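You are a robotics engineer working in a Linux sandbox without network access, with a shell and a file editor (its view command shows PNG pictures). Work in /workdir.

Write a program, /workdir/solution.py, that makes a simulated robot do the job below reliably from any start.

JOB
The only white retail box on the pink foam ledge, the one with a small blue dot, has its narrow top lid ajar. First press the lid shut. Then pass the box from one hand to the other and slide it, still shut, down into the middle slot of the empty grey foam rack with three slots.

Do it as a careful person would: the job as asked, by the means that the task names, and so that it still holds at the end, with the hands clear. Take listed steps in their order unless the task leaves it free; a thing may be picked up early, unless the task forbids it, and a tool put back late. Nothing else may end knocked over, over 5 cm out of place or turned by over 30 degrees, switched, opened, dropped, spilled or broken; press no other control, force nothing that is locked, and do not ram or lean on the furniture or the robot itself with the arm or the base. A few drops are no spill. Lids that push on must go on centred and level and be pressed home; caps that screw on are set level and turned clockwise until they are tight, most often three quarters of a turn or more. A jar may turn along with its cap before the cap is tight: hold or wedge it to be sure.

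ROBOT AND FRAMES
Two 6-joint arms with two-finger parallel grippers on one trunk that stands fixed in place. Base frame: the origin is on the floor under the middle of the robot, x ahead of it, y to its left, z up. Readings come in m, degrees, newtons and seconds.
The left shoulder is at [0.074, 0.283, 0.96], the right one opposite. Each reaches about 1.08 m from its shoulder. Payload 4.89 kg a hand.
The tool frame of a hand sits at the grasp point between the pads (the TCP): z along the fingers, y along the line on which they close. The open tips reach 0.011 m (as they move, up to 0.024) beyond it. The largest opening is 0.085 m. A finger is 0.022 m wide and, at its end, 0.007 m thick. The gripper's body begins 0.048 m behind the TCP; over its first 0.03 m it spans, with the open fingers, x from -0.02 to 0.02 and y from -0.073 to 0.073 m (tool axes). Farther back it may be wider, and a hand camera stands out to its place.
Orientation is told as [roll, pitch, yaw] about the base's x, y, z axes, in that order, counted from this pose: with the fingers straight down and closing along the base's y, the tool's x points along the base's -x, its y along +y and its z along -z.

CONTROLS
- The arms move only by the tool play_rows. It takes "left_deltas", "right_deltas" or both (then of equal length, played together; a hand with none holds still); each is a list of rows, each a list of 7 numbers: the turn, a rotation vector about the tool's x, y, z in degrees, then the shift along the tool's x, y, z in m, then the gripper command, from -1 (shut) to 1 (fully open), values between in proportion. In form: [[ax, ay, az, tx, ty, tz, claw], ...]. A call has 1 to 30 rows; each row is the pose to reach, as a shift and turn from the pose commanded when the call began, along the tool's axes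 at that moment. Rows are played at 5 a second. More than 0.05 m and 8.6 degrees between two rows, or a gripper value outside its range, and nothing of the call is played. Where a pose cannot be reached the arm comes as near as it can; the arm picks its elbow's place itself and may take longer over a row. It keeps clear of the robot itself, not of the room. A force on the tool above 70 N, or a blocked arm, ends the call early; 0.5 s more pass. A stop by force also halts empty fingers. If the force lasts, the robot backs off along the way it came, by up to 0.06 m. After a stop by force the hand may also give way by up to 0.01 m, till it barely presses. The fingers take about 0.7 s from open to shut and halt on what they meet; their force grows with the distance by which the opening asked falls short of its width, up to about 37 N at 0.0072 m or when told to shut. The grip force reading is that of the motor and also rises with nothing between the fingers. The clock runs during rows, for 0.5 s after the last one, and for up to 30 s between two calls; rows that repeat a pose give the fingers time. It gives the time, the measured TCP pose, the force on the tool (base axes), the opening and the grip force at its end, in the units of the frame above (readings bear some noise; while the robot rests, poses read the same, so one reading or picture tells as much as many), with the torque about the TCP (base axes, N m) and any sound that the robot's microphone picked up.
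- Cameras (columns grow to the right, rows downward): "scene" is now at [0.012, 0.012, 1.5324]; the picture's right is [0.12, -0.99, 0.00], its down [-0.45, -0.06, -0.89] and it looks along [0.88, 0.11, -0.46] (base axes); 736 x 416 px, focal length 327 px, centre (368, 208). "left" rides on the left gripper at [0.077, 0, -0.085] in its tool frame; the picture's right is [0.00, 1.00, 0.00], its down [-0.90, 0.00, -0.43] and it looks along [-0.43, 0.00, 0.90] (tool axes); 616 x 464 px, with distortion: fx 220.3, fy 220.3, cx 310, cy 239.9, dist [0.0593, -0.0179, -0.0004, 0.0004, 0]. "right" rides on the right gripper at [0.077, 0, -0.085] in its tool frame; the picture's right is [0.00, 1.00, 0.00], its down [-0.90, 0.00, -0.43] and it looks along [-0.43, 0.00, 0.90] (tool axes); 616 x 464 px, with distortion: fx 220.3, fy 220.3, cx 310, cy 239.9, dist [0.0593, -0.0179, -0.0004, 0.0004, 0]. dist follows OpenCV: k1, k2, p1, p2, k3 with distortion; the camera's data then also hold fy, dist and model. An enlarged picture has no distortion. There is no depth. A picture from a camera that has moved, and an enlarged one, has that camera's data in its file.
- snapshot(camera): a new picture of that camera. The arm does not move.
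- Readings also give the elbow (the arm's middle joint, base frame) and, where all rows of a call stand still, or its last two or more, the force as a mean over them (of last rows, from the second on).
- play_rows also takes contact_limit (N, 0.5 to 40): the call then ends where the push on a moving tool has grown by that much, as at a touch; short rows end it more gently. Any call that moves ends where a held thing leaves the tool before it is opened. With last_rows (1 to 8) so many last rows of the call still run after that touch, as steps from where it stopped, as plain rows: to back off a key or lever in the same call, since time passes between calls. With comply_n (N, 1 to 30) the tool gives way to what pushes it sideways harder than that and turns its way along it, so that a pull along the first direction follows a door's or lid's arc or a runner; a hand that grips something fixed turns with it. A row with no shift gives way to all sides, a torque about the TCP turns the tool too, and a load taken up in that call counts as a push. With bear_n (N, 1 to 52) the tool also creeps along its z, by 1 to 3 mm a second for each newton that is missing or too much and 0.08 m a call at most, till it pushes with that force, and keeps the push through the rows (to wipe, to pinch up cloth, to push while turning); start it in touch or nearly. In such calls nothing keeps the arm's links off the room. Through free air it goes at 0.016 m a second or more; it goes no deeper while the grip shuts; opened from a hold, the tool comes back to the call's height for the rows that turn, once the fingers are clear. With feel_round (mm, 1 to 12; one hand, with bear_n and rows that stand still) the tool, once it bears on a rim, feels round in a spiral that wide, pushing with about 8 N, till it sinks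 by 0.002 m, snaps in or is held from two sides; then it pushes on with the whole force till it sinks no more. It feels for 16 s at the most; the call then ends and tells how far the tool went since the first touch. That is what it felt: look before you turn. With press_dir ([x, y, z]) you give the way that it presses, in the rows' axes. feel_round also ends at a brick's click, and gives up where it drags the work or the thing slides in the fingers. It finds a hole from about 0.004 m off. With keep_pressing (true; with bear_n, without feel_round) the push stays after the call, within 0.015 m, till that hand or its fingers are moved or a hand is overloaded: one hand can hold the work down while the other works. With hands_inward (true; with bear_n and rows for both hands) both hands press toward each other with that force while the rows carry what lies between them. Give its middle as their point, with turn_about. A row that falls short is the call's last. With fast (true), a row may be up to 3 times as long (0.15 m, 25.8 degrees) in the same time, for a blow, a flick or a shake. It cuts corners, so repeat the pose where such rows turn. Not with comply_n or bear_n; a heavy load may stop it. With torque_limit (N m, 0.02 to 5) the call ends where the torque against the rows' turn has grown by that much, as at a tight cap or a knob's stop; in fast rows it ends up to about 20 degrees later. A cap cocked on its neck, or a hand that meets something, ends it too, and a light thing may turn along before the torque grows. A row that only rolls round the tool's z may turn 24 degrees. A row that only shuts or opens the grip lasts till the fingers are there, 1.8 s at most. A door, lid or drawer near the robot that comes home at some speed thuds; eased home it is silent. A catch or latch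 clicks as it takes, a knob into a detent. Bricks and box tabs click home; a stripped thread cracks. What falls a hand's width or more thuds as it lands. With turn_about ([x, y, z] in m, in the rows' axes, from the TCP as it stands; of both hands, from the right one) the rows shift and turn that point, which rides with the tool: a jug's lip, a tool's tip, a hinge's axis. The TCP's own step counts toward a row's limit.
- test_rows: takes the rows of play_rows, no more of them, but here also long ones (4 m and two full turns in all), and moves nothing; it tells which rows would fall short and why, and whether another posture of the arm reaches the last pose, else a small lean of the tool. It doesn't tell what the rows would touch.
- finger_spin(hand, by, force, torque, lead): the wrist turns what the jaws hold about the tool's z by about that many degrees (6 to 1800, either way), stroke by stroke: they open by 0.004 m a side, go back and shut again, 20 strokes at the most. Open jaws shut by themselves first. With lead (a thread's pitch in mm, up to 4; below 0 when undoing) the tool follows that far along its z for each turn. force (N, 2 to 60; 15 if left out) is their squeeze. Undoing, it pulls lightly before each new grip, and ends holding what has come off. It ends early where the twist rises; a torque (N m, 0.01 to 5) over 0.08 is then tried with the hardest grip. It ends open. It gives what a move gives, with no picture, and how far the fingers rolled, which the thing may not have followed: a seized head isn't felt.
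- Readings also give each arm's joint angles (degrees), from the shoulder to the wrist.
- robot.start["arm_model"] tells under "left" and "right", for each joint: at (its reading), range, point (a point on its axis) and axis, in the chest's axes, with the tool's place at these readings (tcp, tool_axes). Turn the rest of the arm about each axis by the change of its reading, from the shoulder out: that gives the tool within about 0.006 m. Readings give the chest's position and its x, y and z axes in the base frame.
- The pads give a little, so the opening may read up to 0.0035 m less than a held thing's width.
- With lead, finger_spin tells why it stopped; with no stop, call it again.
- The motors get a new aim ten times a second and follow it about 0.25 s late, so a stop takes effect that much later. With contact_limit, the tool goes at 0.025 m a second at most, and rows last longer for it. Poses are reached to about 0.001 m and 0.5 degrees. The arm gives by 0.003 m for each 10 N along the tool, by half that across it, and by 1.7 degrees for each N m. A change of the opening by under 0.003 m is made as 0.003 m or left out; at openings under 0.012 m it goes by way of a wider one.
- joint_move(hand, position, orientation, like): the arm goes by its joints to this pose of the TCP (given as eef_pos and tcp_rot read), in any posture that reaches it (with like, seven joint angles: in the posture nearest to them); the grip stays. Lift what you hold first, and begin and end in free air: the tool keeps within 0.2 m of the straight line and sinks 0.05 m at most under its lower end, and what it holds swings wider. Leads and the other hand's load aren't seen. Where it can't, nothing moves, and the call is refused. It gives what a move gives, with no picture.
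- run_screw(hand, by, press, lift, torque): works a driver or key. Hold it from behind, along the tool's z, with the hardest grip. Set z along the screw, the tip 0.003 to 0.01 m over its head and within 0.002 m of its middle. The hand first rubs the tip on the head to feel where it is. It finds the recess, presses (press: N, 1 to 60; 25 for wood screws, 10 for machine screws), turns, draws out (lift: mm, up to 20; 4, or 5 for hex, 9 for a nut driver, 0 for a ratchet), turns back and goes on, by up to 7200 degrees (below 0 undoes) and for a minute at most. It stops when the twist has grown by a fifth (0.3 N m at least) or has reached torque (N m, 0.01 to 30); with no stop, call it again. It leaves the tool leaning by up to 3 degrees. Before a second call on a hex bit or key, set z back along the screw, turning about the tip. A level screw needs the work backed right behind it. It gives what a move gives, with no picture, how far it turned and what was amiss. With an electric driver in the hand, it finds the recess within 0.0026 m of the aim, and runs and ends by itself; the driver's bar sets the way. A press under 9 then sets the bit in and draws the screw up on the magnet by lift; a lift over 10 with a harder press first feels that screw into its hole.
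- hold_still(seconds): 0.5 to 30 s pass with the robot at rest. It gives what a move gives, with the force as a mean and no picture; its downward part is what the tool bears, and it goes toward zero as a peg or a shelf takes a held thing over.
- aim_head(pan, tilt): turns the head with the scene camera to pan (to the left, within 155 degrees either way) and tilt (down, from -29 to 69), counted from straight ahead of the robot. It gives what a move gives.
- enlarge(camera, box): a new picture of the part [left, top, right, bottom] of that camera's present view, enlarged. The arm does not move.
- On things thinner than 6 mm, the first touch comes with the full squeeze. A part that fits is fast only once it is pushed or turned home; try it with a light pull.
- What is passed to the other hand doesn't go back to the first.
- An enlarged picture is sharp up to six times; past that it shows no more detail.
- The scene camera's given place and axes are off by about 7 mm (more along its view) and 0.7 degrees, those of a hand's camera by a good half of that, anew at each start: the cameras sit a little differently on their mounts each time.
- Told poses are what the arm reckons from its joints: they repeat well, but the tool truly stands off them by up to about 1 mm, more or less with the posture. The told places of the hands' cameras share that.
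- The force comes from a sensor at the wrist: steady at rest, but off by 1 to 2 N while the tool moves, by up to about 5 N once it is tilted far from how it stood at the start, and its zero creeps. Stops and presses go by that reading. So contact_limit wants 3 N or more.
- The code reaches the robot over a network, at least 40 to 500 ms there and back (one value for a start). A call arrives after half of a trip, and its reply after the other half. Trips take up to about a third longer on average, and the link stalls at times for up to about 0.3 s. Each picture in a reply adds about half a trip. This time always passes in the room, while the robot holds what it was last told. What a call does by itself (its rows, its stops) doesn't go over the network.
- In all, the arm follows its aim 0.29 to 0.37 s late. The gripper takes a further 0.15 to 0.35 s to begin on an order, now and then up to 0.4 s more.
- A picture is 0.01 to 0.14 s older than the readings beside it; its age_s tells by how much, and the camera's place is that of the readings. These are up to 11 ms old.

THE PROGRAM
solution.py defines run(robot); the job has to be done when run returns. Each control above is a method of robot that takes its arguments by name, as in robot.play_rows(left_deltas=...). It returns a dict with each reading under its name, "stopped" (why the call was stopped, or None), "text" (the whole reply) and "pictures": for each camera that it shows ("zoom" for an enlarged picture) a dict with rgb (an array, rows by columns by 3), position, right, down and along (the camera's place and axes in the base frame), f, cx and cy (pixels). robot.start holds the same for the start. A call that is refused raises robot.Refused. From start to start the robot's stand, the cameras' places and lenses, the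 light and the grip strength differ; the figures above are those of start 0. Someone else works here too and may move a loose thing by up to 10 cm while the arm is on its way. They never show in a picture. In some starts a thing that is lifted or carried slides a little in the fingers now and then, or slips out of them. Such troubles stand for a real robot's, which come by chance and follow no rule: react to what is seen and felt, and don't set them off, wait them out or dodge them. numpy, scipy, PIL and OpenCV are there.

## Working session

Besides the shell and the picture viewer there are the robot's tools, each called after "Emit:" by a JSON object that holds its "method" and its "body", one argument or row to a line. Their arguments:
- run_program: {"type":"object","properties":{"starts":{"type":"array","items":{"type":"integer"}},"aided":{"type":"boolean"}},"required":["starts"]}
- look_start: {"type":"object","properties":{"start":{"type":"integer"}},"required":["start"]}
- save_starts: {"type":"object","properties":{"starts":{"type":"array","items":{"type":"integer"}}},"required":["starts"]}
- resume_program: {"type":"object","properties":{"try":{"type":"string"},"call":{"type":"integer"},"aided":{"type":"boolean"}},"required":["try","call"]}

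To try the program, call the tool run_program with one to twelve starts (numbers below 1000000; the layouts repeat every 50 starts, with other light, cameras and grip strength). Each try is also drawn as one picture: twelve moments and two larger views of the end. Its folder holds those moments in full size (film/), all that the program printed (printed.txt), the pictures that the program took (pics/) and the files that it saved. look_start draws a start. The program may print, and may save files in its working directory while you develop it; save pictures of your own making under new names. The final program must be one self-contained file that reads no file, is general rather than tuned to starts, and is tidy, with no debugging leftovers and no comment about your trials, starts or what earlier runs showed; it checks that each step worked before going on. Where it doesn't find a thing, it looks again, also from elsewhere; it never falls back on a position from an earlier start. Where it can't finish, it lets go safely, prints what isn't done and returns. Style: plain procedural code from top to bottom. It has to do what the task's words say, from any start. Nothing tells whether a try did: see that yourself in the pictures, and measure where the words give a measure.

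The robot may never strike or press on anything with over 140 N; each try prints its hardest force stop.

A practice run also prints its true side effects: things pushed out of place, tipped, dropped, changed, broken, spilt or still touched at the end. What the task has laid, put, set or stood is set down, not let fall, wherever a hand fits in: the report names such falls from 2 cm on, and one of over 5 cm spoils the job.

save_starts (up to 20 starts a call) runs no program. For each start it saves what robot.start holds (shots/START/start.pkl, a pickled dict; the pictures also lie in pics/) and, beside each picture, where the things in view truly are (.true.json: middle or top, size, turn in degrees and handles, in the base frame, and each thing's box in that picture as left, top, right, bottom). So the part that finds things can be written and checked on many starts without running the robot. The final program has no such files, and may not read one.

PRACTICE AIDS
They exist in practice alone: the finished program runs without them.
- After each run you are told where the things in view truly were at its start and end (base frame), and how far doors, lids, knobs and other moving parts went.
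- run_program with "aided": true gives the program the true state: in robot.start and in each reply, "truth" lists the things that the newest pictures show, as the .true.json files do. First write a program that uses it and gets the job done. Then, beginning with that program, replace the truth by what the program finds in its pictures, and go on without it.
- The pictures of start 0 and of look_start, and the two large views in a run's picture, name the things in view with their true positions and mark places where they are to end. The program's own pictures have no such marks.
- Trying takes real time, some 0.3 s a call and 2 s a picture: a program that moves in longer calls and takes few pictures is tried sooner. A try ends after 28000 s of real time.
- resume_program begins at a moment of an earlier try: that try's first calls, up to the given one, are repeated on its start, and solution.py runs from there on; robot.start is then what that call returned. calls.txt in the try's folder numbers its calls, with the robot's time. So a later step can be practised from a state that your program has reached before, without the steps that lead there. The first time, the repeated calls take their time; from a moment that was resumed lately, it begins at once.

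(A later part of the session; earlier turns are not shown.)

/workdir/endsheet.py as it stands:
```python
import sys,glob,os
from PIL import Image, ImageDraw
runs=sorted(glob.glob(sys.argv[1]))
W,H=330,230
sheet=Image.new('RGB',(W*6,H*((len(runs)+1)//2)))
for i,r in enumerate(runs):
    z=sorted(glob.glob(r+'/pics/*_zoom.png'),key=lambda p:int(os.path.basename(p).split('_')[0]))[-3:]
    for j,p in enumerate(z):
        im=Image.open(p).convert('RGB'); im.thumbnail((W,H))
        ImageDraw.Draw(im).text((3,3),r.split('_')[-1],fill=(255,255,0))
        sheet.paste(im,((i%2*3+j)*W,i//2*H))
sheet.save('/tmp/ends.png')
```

View /tmp/ends.png

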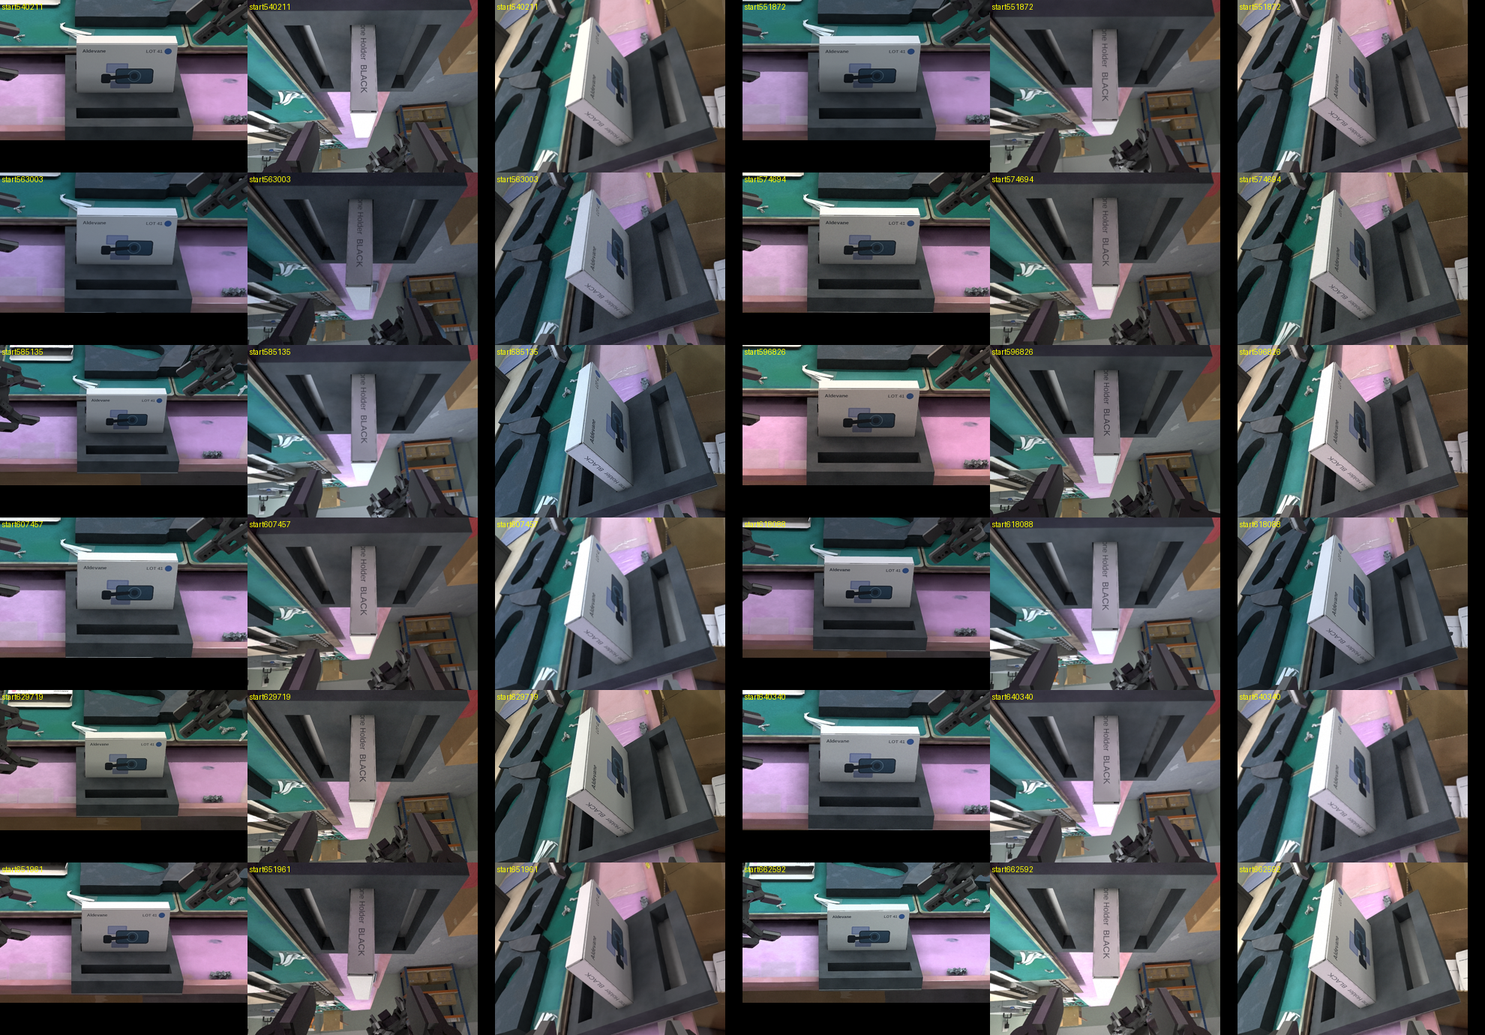

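View /tmp/m.png

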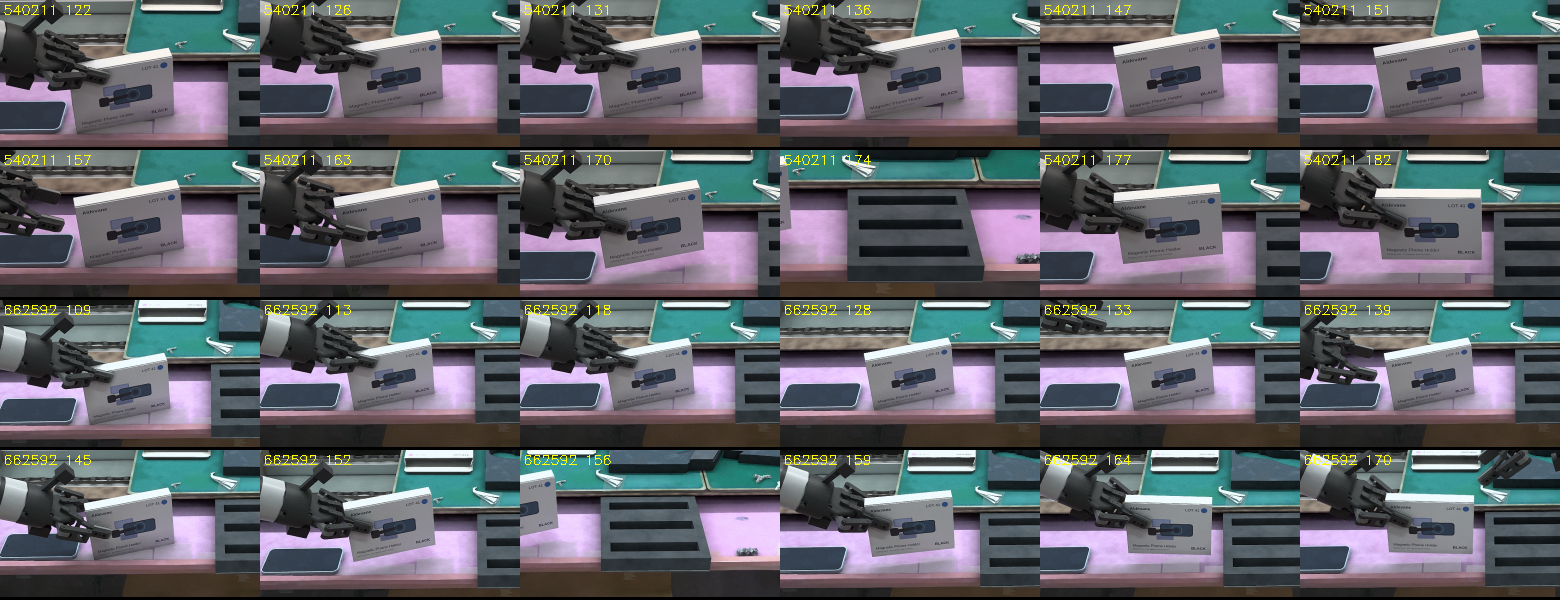

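Emit:
{"method": "run_program", "body": {
  "starts": [703418,728907,751263,779554,802176,826049,853731,877982,904625,931370,958814,986497]
}}

```text
start 703418: the program ran to its end; ended at 342 s after 298 calls; force stops 0; side effects: none; picture: runs/025_start703418/film.png
truly, at the start (base frame, m): blue-dot retail box lid middle [0.807, 0.158, 0.88], turned to 23.3 degrees (shut 0.0, open 110.0); blue-dot retail box middle [0.806, 0.158, 0.812], turned -72.0 degrees; middle rack slot top [0.815, -0.1, 0.762], turned -90.0 degrees; grey tape ball middle [0.778, -0.289, 0.755], turned -90.0 degrees; foam box rack middle [0.816, -0.1, 0.775], turned -90.0 degrees; yellow film scrap middle [0.752, -0.425, 0.765], turned -90.0 degrees; yellow film scrap middle [0.747, -0.507, 0.767], turned -90.0 degrees; blue-dot retail box tuck tab middle [0.796, 0.155, 0.878], turned to 103.0 degrees (shut 90.0, open 22.0); blue-dot retail box right dust flap middle [0.828, 0.089, 0.876], turned to 13.4 degrees (shut 0.0, open 90.0); white backing scrap middle [0.964, -0.358, 0.8], turned -90.0 degrees; white backing scrap middle [0.946, -0.392, 0.799], turned -90.0 degrees; mobile phone middle [0.806, 0.358, 0.754], turned -89.0 degrees
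truly, at the end (base frame, m): blue-dot retail box lid middle [0.827, -0.1, 0.887], turned to -0.0 degrees (shut 0.0, open 110.0); blue-dot retail box middle [0.821, -0.1, 0.824], turned -90.0 degrees; middle rack slot top [0.815, -0.1, 0.762], turned -90.0 degrees; yellow film scrap middle [0.752, -0.425, 0.765], turned -90.0 degrees; yellow film scrap middle [0.747, -0.507, 0.767], turned -90.0 degrees; grey tape ball middle [0.778, -0.289, 0.755], turned -90.0 degrees; mobile phone middle [0.806, 0.358, 0.754], turned -89.0 degrees
truly, parts that move: blue-dot retail box lid turns from 0 (shut) to 110 (open) degrees: 23.3 at the start, -0 to 23.3 on the way, -0 at the end; blue-dot retail box tuck tab turns from 90 (shut) to 22 (open) degrees: 103 at the start, 87.9 to 103 on the way, 88.1 at the end; blue-dot retail box right dust flap turns from 0 (shut) to 90 (open) degrees: 13.4 at the start, 0.8 to 13.4 on the way, 0.9 at the end; blue-dot retail box left dust flap turns from 0 (shut) to 90 (open) degrees: 13.4 at the start, 0.9 to 13.4 on the way, 0.9 at the end; first green pallet slides from 0 (shut) to 343 (open) mm: -0 at the start, -0 to -0 on the way, -0 at the end; pink-dot retail box left dust flap turns from 0 (shut) to 90 (open) degrees: 80 at the start, 80 to 80 on the way, 80 at the end; pink-dot retail box tuck tab turns from 90 (shut) to 22 (open) degrees: 16 at the start, 16 to 16 on the way, 16 at the end; second green pallet slides from 0 (shut) to 343 (open) mm: 0 at the start, 0 to 0 on the way, 0 at the end
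Done: the box was shut and passed on, and sits in the middle slot.

start 728907: the program ran to its end; ended at 344 s after 258 calls; force stops 0; side effects: none; picture: runs/025_start728907/film.png
truly, at the start (base frame, m): blue-dot retail box lid middle [0.857, 0.158, 0.88], turned to 23.3 degrees (shut 0.0, open 110.0); blue-dot retail box middle [0.856, 0.158, 0.812], turned -72.0 degrees; middle rack slot top [0.865, -0.1, 0.762], turned -90.0 degrees; blue-dot retail box left dust flap middle [0.833, 0.227, 0.876], turned to 13.4 degrees (shut 0.0, open 90.0); grey tape ball middle [0.828, -0.289, 0.755], turned -90.0 degrees; foam box rack middle [0.866, -0.1, 0.775], turned -90.0 degrees; blue-dot retail box tuck tab middle [0.846, 0.155, 0.878], turned to 103.0 degrees (shut 90.0, open 22.0); yellow film scrap middle [0.802, -0.425, 0.765], turned -90.0 degrees
truly, at the end (base frame, m): blue-dot retail box lid middle [0.875, -0.099, 0.888], turned to -0.0 degrees (shut 0.0, open 110.0); blue-dot retail box middle [0.869, -0.099, 0.824], turned -90.0 degrees; middle rack slot top [0.865, -0.1, 0.762], turned -90.0 degrees; yellow film scrap middle [0.802, -0.425, 0.765], turned -90.0 degrees; yellow film scrap middle [0.797, -0.507, 0.767], turned -90.0 degrees
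truly, parts that move: blue-dot retail box lid turns from 0 (shut) to 110 (open) degrees: 23.3 at the start, -0 to 23.3 on the way, -0 at the end; blue-dot retail box left dust flap turns from 0 (shut) to 90 (open) degrees: 13.4 at the start, 0.9 to 13.4 on the way, 0.9 at the end; blue-dot retail box tuck tab turns from 90 (shut) to 22 (open) degrees: 103 at the start, 87.9 to 103 on the way, 88 at the end; first green pallet slides from 0 (shut) to 343 (open) mm: -0 at the start, -0 to -0 on the way, -0 at the end; blue-dot retail box right dust flap turns from 0 (shut) to 90 (open) degrees: 13.4 at the start, 0.8 to 13.4 on the way, 0.9 at the end; pink-dot retail box left dust flap turns from 0 (shut) to 90 (open) degrees: 80 at the start, 80 to 80 on the way, 80 at the end; pink-dot retail box tuck tab turns from 90 (shut) to 22 (open) degrees: 16 at the start, 16 to 16 on the way, 16 at the end; pink-dot retail box lid turns from 0 (shut) to 110 (open) degrees: 84.4 at the start, 84.4 to 84.4 on the way, 84.4 at the end
Done: the box was shut and passed on, and sits in the middle slot.

start 751263: the program ran to its end; ended at 237 s after 250 calls; force stops 0; side effects: none; picture: runs/025_start751263/film.png
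truly, at the start (base frame, m): blue-dot retail box lid middle [0.857, 0.208, 0.88], turned to 23.3 degrees (shut 0.0, open 110.0); blue-dot retail box middle [0.856, 0.208, 0.812], turned -72.0 degrees; middle rack slot top [0.865, -0.05, 0.762], turned -90.0 degrees; blue-dot retail box tuck tab middle [0.846, 0.205, 0.878], turned to 103.0 degrees (shut 90.0, open 22.0); grey tape ball middle [0.828, -0.239, 0.755], turned -90.0 degrees; foam box rack middle [0.866, -0.05, 0.775], turned -90.0 degrees; yellow film scrap middle [0.802, -0.375, 0.765], turned -90.0 degrees
truly, at the end (base frame, m): blue-dot retail box lid middle [0.877, -0.05, 0.887], turned to -0.0 degrees (shut 0.0, open 110.0); blue-dot retail box middle [0.871, -0.05, 0.824], turned -90.0 degrees; middle rack slot top [0.865, -0.05, 0.762], turned -90.0 degrees; yellow film scrap middle [0.797, -0.457, 0.767], turned -90.0 degrees; yellow film scrap middle [0.802, -0.375, 0.765], turned -90.0 degrees
truly, parts that move: blue-dot retail box lid turns from 0 (shut) to 110 (open) degrees: 23.3 at the start, -0 to 23.3 on the way, -0 at the end; blue-dot retail box tuck tab turns from 90 (shut) to 22 (open) degrees: 103 at the start, 87.9 to 103 on the way, 88 at the end; blue-dot retail box left dust flap turns from 0 (shut) to 90 (open) degrees: 13.4 at the start, 0.9 to 13.4 on the way, 0.9 at the end; first green pallet slides from 0 (shut) to 343 (open) mm: -0 at the start, -0 to -0 on the way, -0 at the end; blue-dot retail box right dust flap turns from 0 (shut) to 90 (open) degrees: 13.4 at the start, 0.8 to 13.4 on the way, 0.9 at the end; pink-dot retail box left dust flap turns from 0 (shut) to 90 (open) degrees: 80 at the start, 80 to 80 on the way, 80 at the end; second green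 pallet slides from 0 (shut) to 343 (open) mm: 0 at the start, 0 to 0 on the way, 0 at the end; pink-dot retail box tuck tab turns from 90 (shut) to 22 (open) degrees: 16 at the start, 16 to 16 on the way, 16 at the end
Done: the box was shut and passed on, and sits in the middle slot.

start 779554: the program ran to its end; ended at 336 s after 261 calls; force stops 0; side effects: none; picture: runs/025_start779554/film.png
truly, at the start (base frame, m): blue-dot retail box lid middle [0.907, 0.158, 0.88], turned to 23.3 degrees (shut 0.0, open 110.0); blue-dot retail box middle [0.906, 0.158, 0.812], turned -72.0 degrees; middle rack slot top [0.915, -0.1, 0.762], turned -90.0 degrees; blue-dot retail box tuck tab middle [0.896, 0.155, 0.878], turned to 103.0 degrees (shut 90.0, open 22.0); grey tape ball middle [0.878, -0.289, 0.755], turned -90.0 degrees
truly, at the end (base frame, m): blue-dot retail box lid middle [0.926, -0.1, 0.887], turned to -0.0 degrees (shut 0.0, open 110.0); blue-dot retail box middle [0.92, -0.1, 0.824], turned -90.0 degrees; middle rack slot top [0.915, -0.1, 0.762], turned -90.0 degrees
truly, parts that move: blue-dot retail box lid turns from 0 (shut) to 110 (open) degrees: 23.3 at the start, -0 to 23.3 on the way, -0 at the end; blue-dot retail box tuck tab turns from 90 (shut) to 22 (open) degrees: 103 at the start, 87.9 to 103 on the way, 88 at the end; first green pallet slides from 0 (shut) to 343 (open) mm: -0 at the start, -0 to -0 on the way, -0 at the end; pink-dot retail box left dust flap turns from 0 (shut) to 90 (open) degrees: 80 at the start, 80 to 80 on the way, 80 at the end; pink-dot retail box tuck tab turns from 90 (shut) to 22 (open) degrees: 16 at the start, 16 to 16 on the way, 16 at the end; blue-dot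 retail box right dust flap turns from 0 (shut) to 90 (open) degrees: 13.4 at the start, 0.8 to 13.4 on the way, 0.9 at the end; second green pallet slides from 0 (shut) to 343 (open) mm: 0 at the start, 0 to 0 on the way, 0 at the end; pink-dot retail box lid turns from 0 (shut) to 110 (open) degrees: 84.4 at the start, 84.4 to 84.4 on the way, 84.4 at the end
Done: the box was shut and passed on, and sits in the middle slot.

start 802176: the program ran to its end; ended at 281 s after 252 calls; force stops 0; side effects: none; picture: runs/025_start802176/film.png
truly, at the start (base frame, m): blue-dot retail box lid middle [0.807, 0.159, 0.88], turned to 23.3 degrees (shut 0.0, open 110.0); blue-dot retail box middle [0.806, 0.158, 0.812], turned -72.0 degrees; middle rack slot top [0.815, -0.1, 0.762], turned -90.0 degrees; blue-dot retail box tuck tab middle [0.796, 0.155, 0.878], turned to 103.0 degrees (shut 90.0, open 22.0); mobile phone middle [0.806, 0.358, 0.754], turned -89.0 degrees; foam box rack middle [0.816, -0.1, 0.775], turned -90.0 degrees
truly, at the end (base frame, m): blue-dot retail box lid middle [0.826, -0.101, 0.887], turned to -0.0 degrees (shut 0.0, open 110.0); blue-dot retail box middle [0.82, -0.101, 0.824], turned -90.0 degrees; middle rack slot top [0.815, -0.1, 0.762], turned -90.0 degrees; yellow film scrap middle [0.752, -0.425, 0.765], turned -90.0 degrees; yellow film scrap middle [0.747, -0.507, 0.767], turned -90.0 degrees; grey tape ball middle [0.778, -0.288, 0.755], turned -90.0 degrees
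truly, parts that move: blue-dot retail box lid turns from 0 (shut) to 110 (open) degrees: 23.3 at the start, -0 to 23.3 on the way, -0 at the end; blue-dot retail box tuck tab turns from 90 (shut) to 22 (open) degrees: 103 at the start, 87.9 to 103 on the way, 88.1 at the end; blue-dot retail box left dust flap turns from 0 (shut) to 90 (open) degrees: 13.4 at the start, 0.9 to 13.4 on the way, 0.9 at the end; first green pallet slides from 0 (shut) to 343 (open) mm: -0 at the start, -0 to -0 on the way, -0 at the end; blue-dot retail box right dust flap turns from 0 (shut) to 90 (open) degrees: 13.4 at the start, 0.8 to 13.4 on the way, 0.9 at the end; pink-dot retail box left dust flap turns from 0 (shut) to 90 (open) degrees: 80 at the start, 80 to 80 on the way, 80 at the end; second green pallet slides from 0 (shut) to 343 (open) mm: 0 at the start, 0 to 0 on the way, 0 at the end; pink-dot retail box tuck tab turns from 90 (shut) to 22 (open) degrees: 16 at the start, 16 to 16 on the way, 16 at the end
Done: the box was shut and passed on, and sits in the middle slot.

start 826049: the program ran to its end; ended at 259 s after 258 calls; force stops 0; side effects: none; picture: runs/025_start826049/film.png
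truly, at the start (base frame, m): blue-dot retail box lid middle [0.857, 0.159, 0.88], turned to 23.3 degrees (shut 0.0, open 110.0); blue-dot retail box middle [0.856, 0.158, 0.812], turned -72.0 degrees; middle rack slot top [0.865, -0.1, 0.762], turned -90.0 degrees; blue-dot retail box tuck tab middle [0.846, 0.155, 0.878], turned to 103.0 degrees (shut 90.0, open 22.0); mobile phone middle [0.856, 0.358, 0.754], turned -89.0 degrees
truly, at the end (base frame, m): blue-dot retail box lid middle [0.875, -0.101, 0.887], turned to -0.0 degrees (shut 0.0, open 110.0); blue-dot retail box middle [0.87, -0.101, 0.824], turned -90.0 degrees; middle rack slot top [0.865, -0.1, 0.762], turned -90.0 degrees; yellow film scrap middle [0.802, -0.425, 0.765], turned -90.0 degrees; yellow film scrap middle [0.797, -0.507, 0.767], turned -90.0 degrees
truly, parts that move: blue-dot retail box lid turns from 0 (shut) to 110 (open) degrees: 23.3 at the start, -0 to 23.3 on the way, -0 at the end; blue-dot retail box tuck tab turns from 90 (shut) to 22 (open) degrees: 103 at the start, 87.9 to 103 on the way, 88 at the end; blue-dot retail box left dust flap turns from 0 (shut) to 90 (open) degrees: 13.4 at the start, 0.9 to 13.4 on the way, 0.9 at the end; first green pallet slides from 0 (shut) to 343 (open) mm: -0 at the start, -0 to -0 on the way, -0 at the end; blue-dot retail box right dust flap turns from 0 (shut) to 90 (open) degrees: 13.4 at the start, 0.8 to 13.4 on the way, 0.9 at the end; pink-dot retail box left dust flap turns from 0 (shut) to 90 (open) degrees: 80 at the start, 80 to 80 on the way, 80 at the end; pink-dot retail box tuck tab turns from 90 (shut) to 22 (open) degrees: 16 at the start, 16 to 16 on the way, 16 at the end; second green pallet slides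 from 0 (shut) to 343 (open) mm: 0 at the start, 0 to 0 on the way, 0 at the end
Done: the box was shut and passed on, and sits in the middle slot.

start 853731: the program ran to its end; ended at 257 s after 252 calls; force stops 0; side effects: none; picture: runs/025_start853731/film.png
truly, at the start (base frame, m): blue-dot retail box lid middle [0.857, 0.208, 0.88], turned to 23.3 degrees (shut 0.0, open 110.0); blue-dot retail box middle [0.856, 0.208, 0.812], turned -72.0 degrees; middle rack slot top [0.865, -0.05, 0.762], turned -90.0 degrees; blue-dot retail box tuck tab middle [0.846, 0.205, 0.878], turned to 103.0 degrees (shut 90.0, open 22.0); mobile phone middle [0.856, 0.408, 0.754], turned -89.0 degrees
truly, at the end (base frame, m): blue-dot retail box lid middle [0.875, -0.05, 0.887], turned to -0.0 degrees (shut 0.0, open 110.0); blue-dot retail box middle [0.87, -0.05, 0.824], turned -90.0 degrees; middle rack slot top [0.865, -0.05, 0.762], turned -90.0 degrees; yellow film scrap middle [0.797, -0.457, 0.767], turned -90.0 degrees; yellow film scrap middle [0.802, -0.375, 0.765], turned -90.0 degrees
truly, parts that move: blue-dot retail box lid turns from 0 (shut) to 110 (open) degrees: 23.3 at the start, -0 to 23.3 on the way, -0 at the end; blue-dot retail box tuck tab turns from 90 (shut) to 22 (open) degrees: 103 at the start, 87.9 to 103 on the way, 88.1 at the end; blue-dot retail box left dust flap turns from 0 (shut) to 90 (open) degrees: 13.4 at the start, 0.9 to 13.4 on the way, 0.9 at the end; first green pallet slides from 0 (shut) to 343 (open) mm: -0 at the start, -0 to -0 on the way, -0 at the end; pink-dot retail box left dust flap turns from 0 (shut) to 90 (open) degrees: 80 at the start, 80 to 80 on the way, 80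 at the end; pink-dot retail box tuck tab turns from 90 (shut) to 22 (open) degrees: 16 at the start, 16 to 16 on the way, 16 at the end; pink-dot retail box lid turns from 0 (shut) to 110 (open) degrees: 84.4 at the start, 84.4 to 84.4 on the way, 84.4 at the end; blue-dot retail box right dust flap turns from 0 (shut) to 90 (open) degrees: 13.4 at the start, 0.8 to 13.4 on the way, 0.9 at the end
Done: the box was shut and passed on, and sits in the middle slot.

start 877982: the program ran to its end; ended at 253 s after 262 calls; force stops 0; side effects: none; picture: runs/025_start877982/film.png
truly, at the start (base frame, m): blue-dot retail box lid middle [0.807, 0.158, 0.88], turned to 23.3 degrees (shut 0.0, open 110.0); blue-dot retail box middle [0.806, 0.158, 0.812], turned -72.0 degrees; middle rack slot top [0.815, -0.1, 0.762], turned -90.0 degrees; blue-dot retail box tuck tab middle [0.796, 0.155, 0.878], turned to 103.0 degrees (shut 90.0, open 22.0); foam box rack middle [0.816, -0.1, 0.775], turned -90.0 degrees; mobile phone middle [0.806, 0.358, 0.754], turned -89.0 degrees; grey tape ball middle [0.778, -0.289, 0.755], turned -90.0 degrees; yellow film scrap middle [0.752, -0.425, 0.765], turned -90.0 degrees
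truly, at the end (base frame, m): blue-dot retail box lid middle [0.826, -0.1, 0.887], turned to -0.0 degrees (shut 0.0, open 110.0); blue-dot retail box middle [0.82, -0.1, 0.824], turned -90.0 degrees; middle rack slot top [0.815, -0.1, 0.762], turned -90.0 degrees; yellow film scrap middle [0.752, -0.425, 0.765], turned -90.0 degrees; yellow film scrap middle [0.747, -0.507, 0.767], turned -90.0 degrees; grey tape ball middle [0.778, -0.289, 0.755], turned -90.0 degrees
truly, parts that move: blue-dot retail box lid turns from 0 (shut) to 110 (open) degrees: 23.3 at the start, -0 to 23.3 on the way, -0 at the end; blue-dot retail box tuck tab turns from 90 (shut) to 22 (open) degrees: 103 at the start, 87.9 to 103 on the way, 88 at the end; blue-dot retail box left dust flap turns from 0 (shut) to 90 (open) degrees: 13.4 at the start, 0.9 to 13.4 on the way, 0.9 at the end; first green pallet slides from 0 (shut) to 343 (open) mm: -0 at the start, -0 to -0 on the way, -0 at the end; blue-dot retail box right dust flap turns from 0 (shut) to 90 (open) degrees: 13.4 at the start, 0.8 to 13.4 on the way, 0.9 at the end; pink-dot retail box left dust flap turns from 0 (shut) to 90 (open) degrees: 80 at the start, 80 to 80 on the way, 80 at the end; second green pallet slides from 0 (shut) to 343 (open) mm: 0 at the start, 0 to 0 on the way, 0 at the end; pink-dot retail box tuck tab turns from 90 (shut) to 22 (open) degrees: 16 at the start, 16 to 16 on the way, 16 at the end
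Done: the box was shut and passed on, and sits in the middle slot.

start 904625: the program ran to its end; ended at 369 s after 262 calls; force stops 0; side effects: none; picture: runs/025_start904625/film.png
truly, at the start (base frame, m): blue-dot retail box lid middle [0.857, 0.208, 0.88], turned to 23.3 degrees (shut 0.0, open 110.0); blue-dot retail box middle [0.856, 0.208, 0.812], turned -72.0 degrees; middle rack slot top [0.865, -0.05, 0.762], turned -90.0 degrees; blue-dot retail box tuck tab middle [0.846, 0.205, 0.878], turned to 103.0 degrees (shut 90.0, open 22.0); foam box rack middle [0.866, -0.05, 0.775], turned -90.0 degrees; grey tape ball middle [0.828, -0.239, 0.755], turned -90.0 degrees; mobile phone middle [0.856, 0.408, 0.754], turned -89.0 degrees; yellow film scrap middle [0.802, -0.375, 0.765], turned -90.0 degrees
truly, at the end (base frame, m): blue-dot retail box lid middle [0.875, -0.05, 0.887], turned to -0.0 degrees (shut 0.0, open 110.0); blue-dot retail box middle [0.87, -0.05, 0.824], turned -90.0 degrees; middle rack slot top [0.865, -0.05, 0.762], turned -90.0 degrees; yellow film scrap middle [0.797, -0.457, 0.767], turned -90.0 degrees; yellow film scrap middle [0.802, -0.375, 0.765], turned -90.0 degrees
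truly, parts that move: blue-dot retail box lid turns from 0 (shut) to 110 (open) degrees: 23.3 at the start, -0 to 23.3 on the way, -0 at the end; blue-dot retail box tuck tab turns from 90 (shut) to 22 (open) degrees: 103 at the start, 87.9 to 103 on the way, 88 at the end; blue-dot retail box left dust flap turns from 0 (shut) to 90 (open) degrees: 13.4 at the start, 0.9 to 13.4 on the way, 0.9 at the end; first green pallet slides from 0 (shut) to 343 (open) mm: -0 at the start, -0 to -0 on the way, -0 at the end; pink-dot retail box left dust flap turns from 0 (shut) to 90 (open) degrees: 80 at the start, 80 to 80 on the way, 80 at the end; blue-dot retail box right dust flap turns from 0 (shut) to 90 (open) degrees: 13.4 at the start, 0.8 to 13.4 on the way, 0.9 at the end; second green pallet slides from 0 (shut) to 343 (open) mm: 0 at the start, 0 to 0 on the way, 0 at the end; pink-dot retail box tuck tab turns from 90 (shut) to 22 (open) degrees: 16 at the start, 16 to 16 on the way, 16 at the end
Done: the box was shut and passed on, and sits in the middle slot.

start 931370: the program ran to its end; ended at 251 s after 243 calls; force stops 0; side effects: none; picture: runs/025_start931370/film.png
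truly, at the start (base frame, m): blue-dot retail box lid middle [0.907, 0.158, 0.88], turned to 23.3 degrees (shut 0.0, open 110.0); blue-dot retail box middle [0.906, 0.158, 0.812], turned -72.0 degrees; middle rack slot top [0.915, -0.1, 0.762], turned -90.0 degrees; grey tape ball middle [0.878, -0.289, 0.755], turned -90.0 degrees; foam box rack middle [0.916, -0.1, 0.775], turned -90.0 degrees; blue-dot retail box left dust flap middle [0.883, 0.227, 0.876], turned to 13.4 degrees (shut 0.0, open 90.0); yellow film scrap middle [0.852, -0.425, 0.765], turned -90.0 degrees; blue-dot retail box tuck tab middle [0.896, 0.155, 0.878], turned to 103.0 degrees (shut 90.0, open 22.0); yellow film scrap middle [0.847, -0.507, 0.767], turned -90.0 degrees; mobile phone middle [0.906, 0.358, 0.754], turned -89.0 degrees
truly, at the end (base frame, m): blue-dot retail box lid middle [0.926, -0.101, 0.887], turned to -0.0 degrees (shut 0.0, open 110.0); blue-dot retail box middle [0.92, -0.101, 0.824], turned -90.0 degrees; middle rack slot top [0.915, -0.1, 0.762], turned -90.0 degrees
truly, parts that move: blue-dot retail box lid turns from 0 (shut) to 110 (open) degrees: 23.3 at the start, -0 to 23.3 on the way, -0 at the end; blue-dot retail box left dust flap turns from 0 (shut) to 90 (open) degrees: 13.4 at the start, 0.9 to 13.4 on the way, 0.9 at the end; blue-dot retail box tuck tab turns from 90 (shut) to 22 (open) degrees: 103 at the start, 87.9 to 103 on the way, 88 at the end; first green pallet slides from 0 (shut) to 343 (open) mm: -0 at the start, -0 to -0 on the way, -0 at the end; pink-dot retail box left dust flap turns from 0 (shut) to 90 (open) degrees: 80 at the start, 80 to 80 on the way, 80 at the end; blue-dot retail box right dust flap turns from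 0 (shut) to 90 (open) degrees: 13.4 at the start, 0.8 to 13.4 on the way, 0.9 at the end; pink-dot retail box tuck tab turns from 90 (shut) to 22 (open) degrees: 16 at the start, 16 to 16 on the way, 16 at the end; pink-dot retail box lid turns from 0 (shut) to 110 (open) degrees: 84.4 at the start, 84.4 to 84.4 on the way, 84.4 at the end
Done: the box was shut and passed on, and sits in the middle slot.

start 958814: the program ran to its end; ended at 253 s after 260 calls; force stops 0; side effects: none; picture: runs/025_start958814/film.png
truly, at the start (base frame, m): blue-dot retail box lid middle [0.807, 0.158, 0.88], turned to 23.3 degrees (shut 0.0, open 110.0); blue-dot retail box middle [0.806, 0.158, 0.812], turned -72.0 degrees; middle rack slot top [0.815, -0.1, 0.762], turned -90.0 degrees; blue-dot retail box tuck tab middle [0.796, 0.155, 0.878], turned to 103.0 degrees (shut 90.0, open 22.0); foam box rack middle [0.816, -0.1, 0.775], turned -90.0 degrees; grey tape ball middle [0.778, -0.289, 0.755], turned -90.0 degrees; mobile phone middle [0.806, 0.358, 0.754], turned -89.0 degrees
truly, at the end (base frame, m): blue-dot retail box lid middle [0.826, -0.1, 0.887], turned to -0.0 degrees (shut 0.0, open 110.0); blue-dot retail box middle [0.82, -0.1, 0.824], turned -90.0 degrees; middle rack slot top [0.815, -0.1, 0.762], turned -90.0 degrees; yellow film scrap middle [0.752, -0.425, 0.765], turned -90.0 degrees; yellow film scrap middle [0.747, -0.507, 0.767], turned -90.0 degrees; grey tape ball middle [0.778, -0.289, 0.755], turned -90.0 degrees
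truly, parts that move: blue-dot retail box lid turns from 0 (shut) to 110 (open) degrees: 23.3 at the start, -0 to 23.3 on the way, -0 at the end; blue-dot retail box tuck tab turns from 90 (shut) to 22 (open) degrees: 103 at the start, 87.9 to 103 on the way, 88 at the end; blue-dot retail box left dust flap turns from 0 (shut) to 90 (open) degrees: 13.4 at the start, 0.9 to 13.4 on the way, 0.9 at the end; first green pallet slides from 0 (shut) to 343 (open) mm: -0 at the start, -0 to -0 on the way, -0 at the end; pink-dot retail box left dust flap turns from 0 (shut) to 90 (open) degrees: 80 at the start, 80 to 80 on the way, 80 at the end; pink-dot retail box tuck tab turns from 90 (shut) to 22 (open) degrees: 16 at the start, 16 to 16 on the way, 16 at the end; blue-dot retail box right dust flap turns from 0 (shut) to 90 (open) degrees: 13.4 at the start, 0.8 to 13.4 on the way, 0.9 at the end; second green pallet slides from 0 (shut) to 343 (open) mm: 0 at the start, 0 to 0 on the way, 0 at the end
Done: the box was shut and passed on, and sits in the middle slot.

start 986497: the program ran to its end; ended at 295 s after 266 calls; force stops 0; side effects: none; picture: runs/025_start986497/film.png
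truly, at the start (base frame, m): blue-dot retail box lid middle [0.857, 0.158, 0.88], turned to 23.3 degrees (shut 0.0, open 110.0); blue-dot retail box middle [0.856, 0.158, 0.812], turned -72.0 degrees; middle rack slot top [0.865, -0.1, 0.762], turned -90.0 degrees; blue-dot retail box left dust flap middle [0.833, 0.227, 0.876], turned to 13.4 degrees (shut 0.0, open 90.0); foam box rack middle [0.866, -0.1, 0.775], turned -90.0 degrees; grey tape ball middle [0.828, -0.289, 0.755], turned -90.0 degrees; blue-dot retail box tuck tab middle [0.846, 0.155, 0.878], turned to 103.0 degrees (shut 90.0, open 22.0); yellow film scrap middle [0.802, -0.425, 0.765], turned -90.0 degrees; mobile phone middle [0.856, 0.358, 0.754], turned -89.0 degrees
truly, at the end (base frame, m): blue-dot retail box lid middle [0.876, -0.101, 0.887], turned to -0.0 degrees (shut 0.0, open 110.0); blue-dot retail box middle [0.87, -0.101, 0.824], turned -90.0 degrees; middle rack slot top [0.865, -0.1, 0.762], turned -90.0 degrees; yellow film scrap middle [0.802, -0.425, 0.765], turned -90.0 degrees; yellow film scrap middle [0.797, -0.507, 0.767], turned -90.0 degrees
truly, parts that move: blue-dot retail box lid turns from 0 (shut) to 110 (open) degrees: 23.3 at the start, -0 to 23.3 on the way, -0 at the end; blue-dot retail box left dust flap turns from 0 (shut) to 90 (open) degrees: 13.4 at the start, 0.9 to 13.4 on the way, 0.9 at the end; blue-dot retail box tuck tab turns from 90 (shut) to 22 (open) degrees: 103 at the start, 87.9 to 103 on the way, 88 at the end; first green pallet slides from 0 (shut) to 343 (open) mm: -0 at the start, -0 to -0 on the way, -0 at the end; pink-dot retail box left dust flap turns from 0 (shut) to 90 (open) degrees: 80 at the start, 80 to 80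 on the way, 80 at the end; blue-dot retail box right dust flap turns from 0 (shut) to 90 (open) degrees: 13.4 at the start, 0.8 to 13.4 on the way, 0.9 at the end; pink-dot retail box tuck tab turns from 90 (shut) to 22 (open) degrees: 16 at the start, 16 to 16 on the way, 16 at the end; pink-dot retail box lid turns from 0 (shut) to 110 (open) degrees: 84.4 at the start, 84.4 to 84.4 on the way, 84.4 at the end
Done: the box was shut and passed on, and sits in the middle slot.
```

```bash
cd /workdir && python endsheet.py 'runs/025_start*' && python -c "
from PIL import Image
im=Image.open('/tmp/ends.png'); im.resize((im.width*5//8,im.height*5//8),Image.LANCZOS).save('/tmp/ends.png')"; cmp solution.py runs/025_start986497/solution.py && echo same; grep -n 'open(\|truth\|pickle' solution.py | wc -l; cat runs/02[45]_*/printed.txt | sort | uniq -c
```

```text
same
0
     24 Done: the box was shut and passed on, and sits in the middle slot.
      2 Trying to pass the box to the other hand: the box has slid in the fingers
```

View /tmp/ends.png

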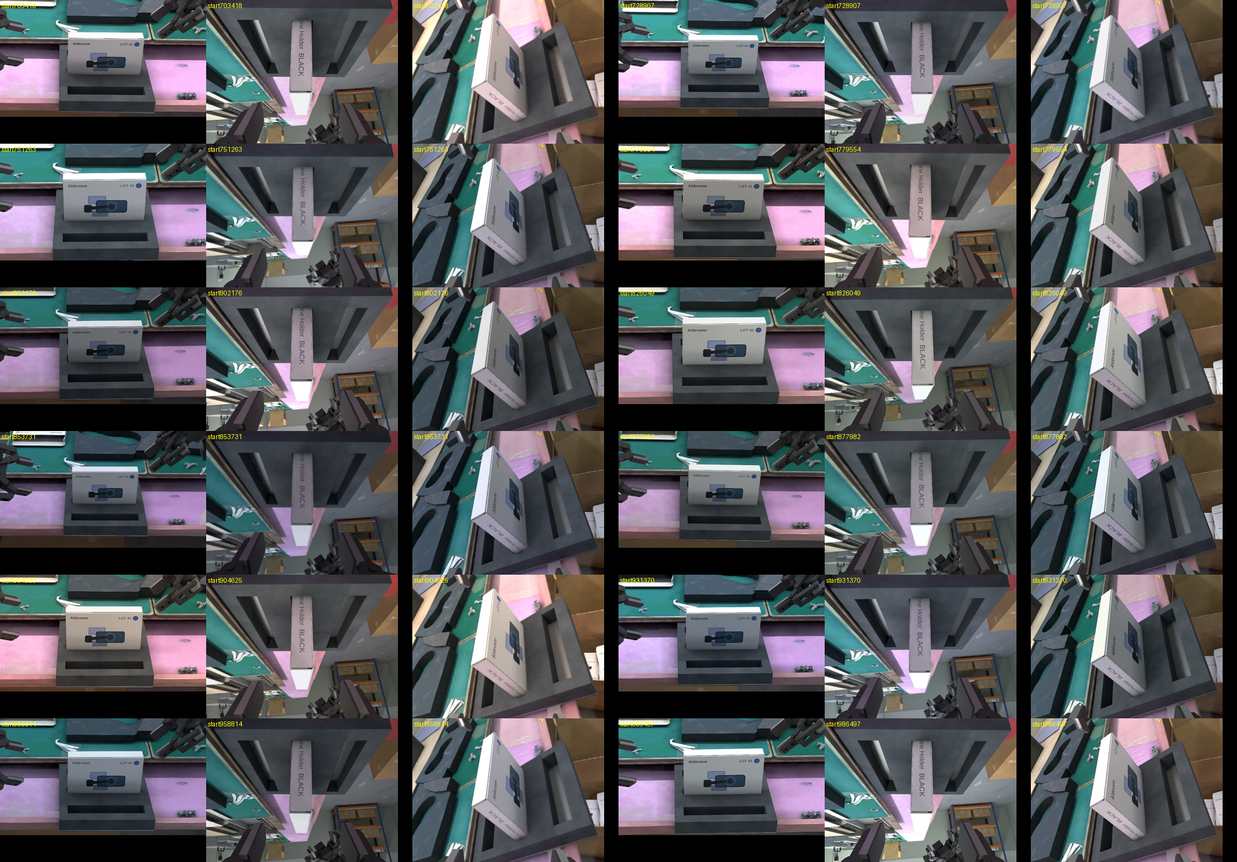

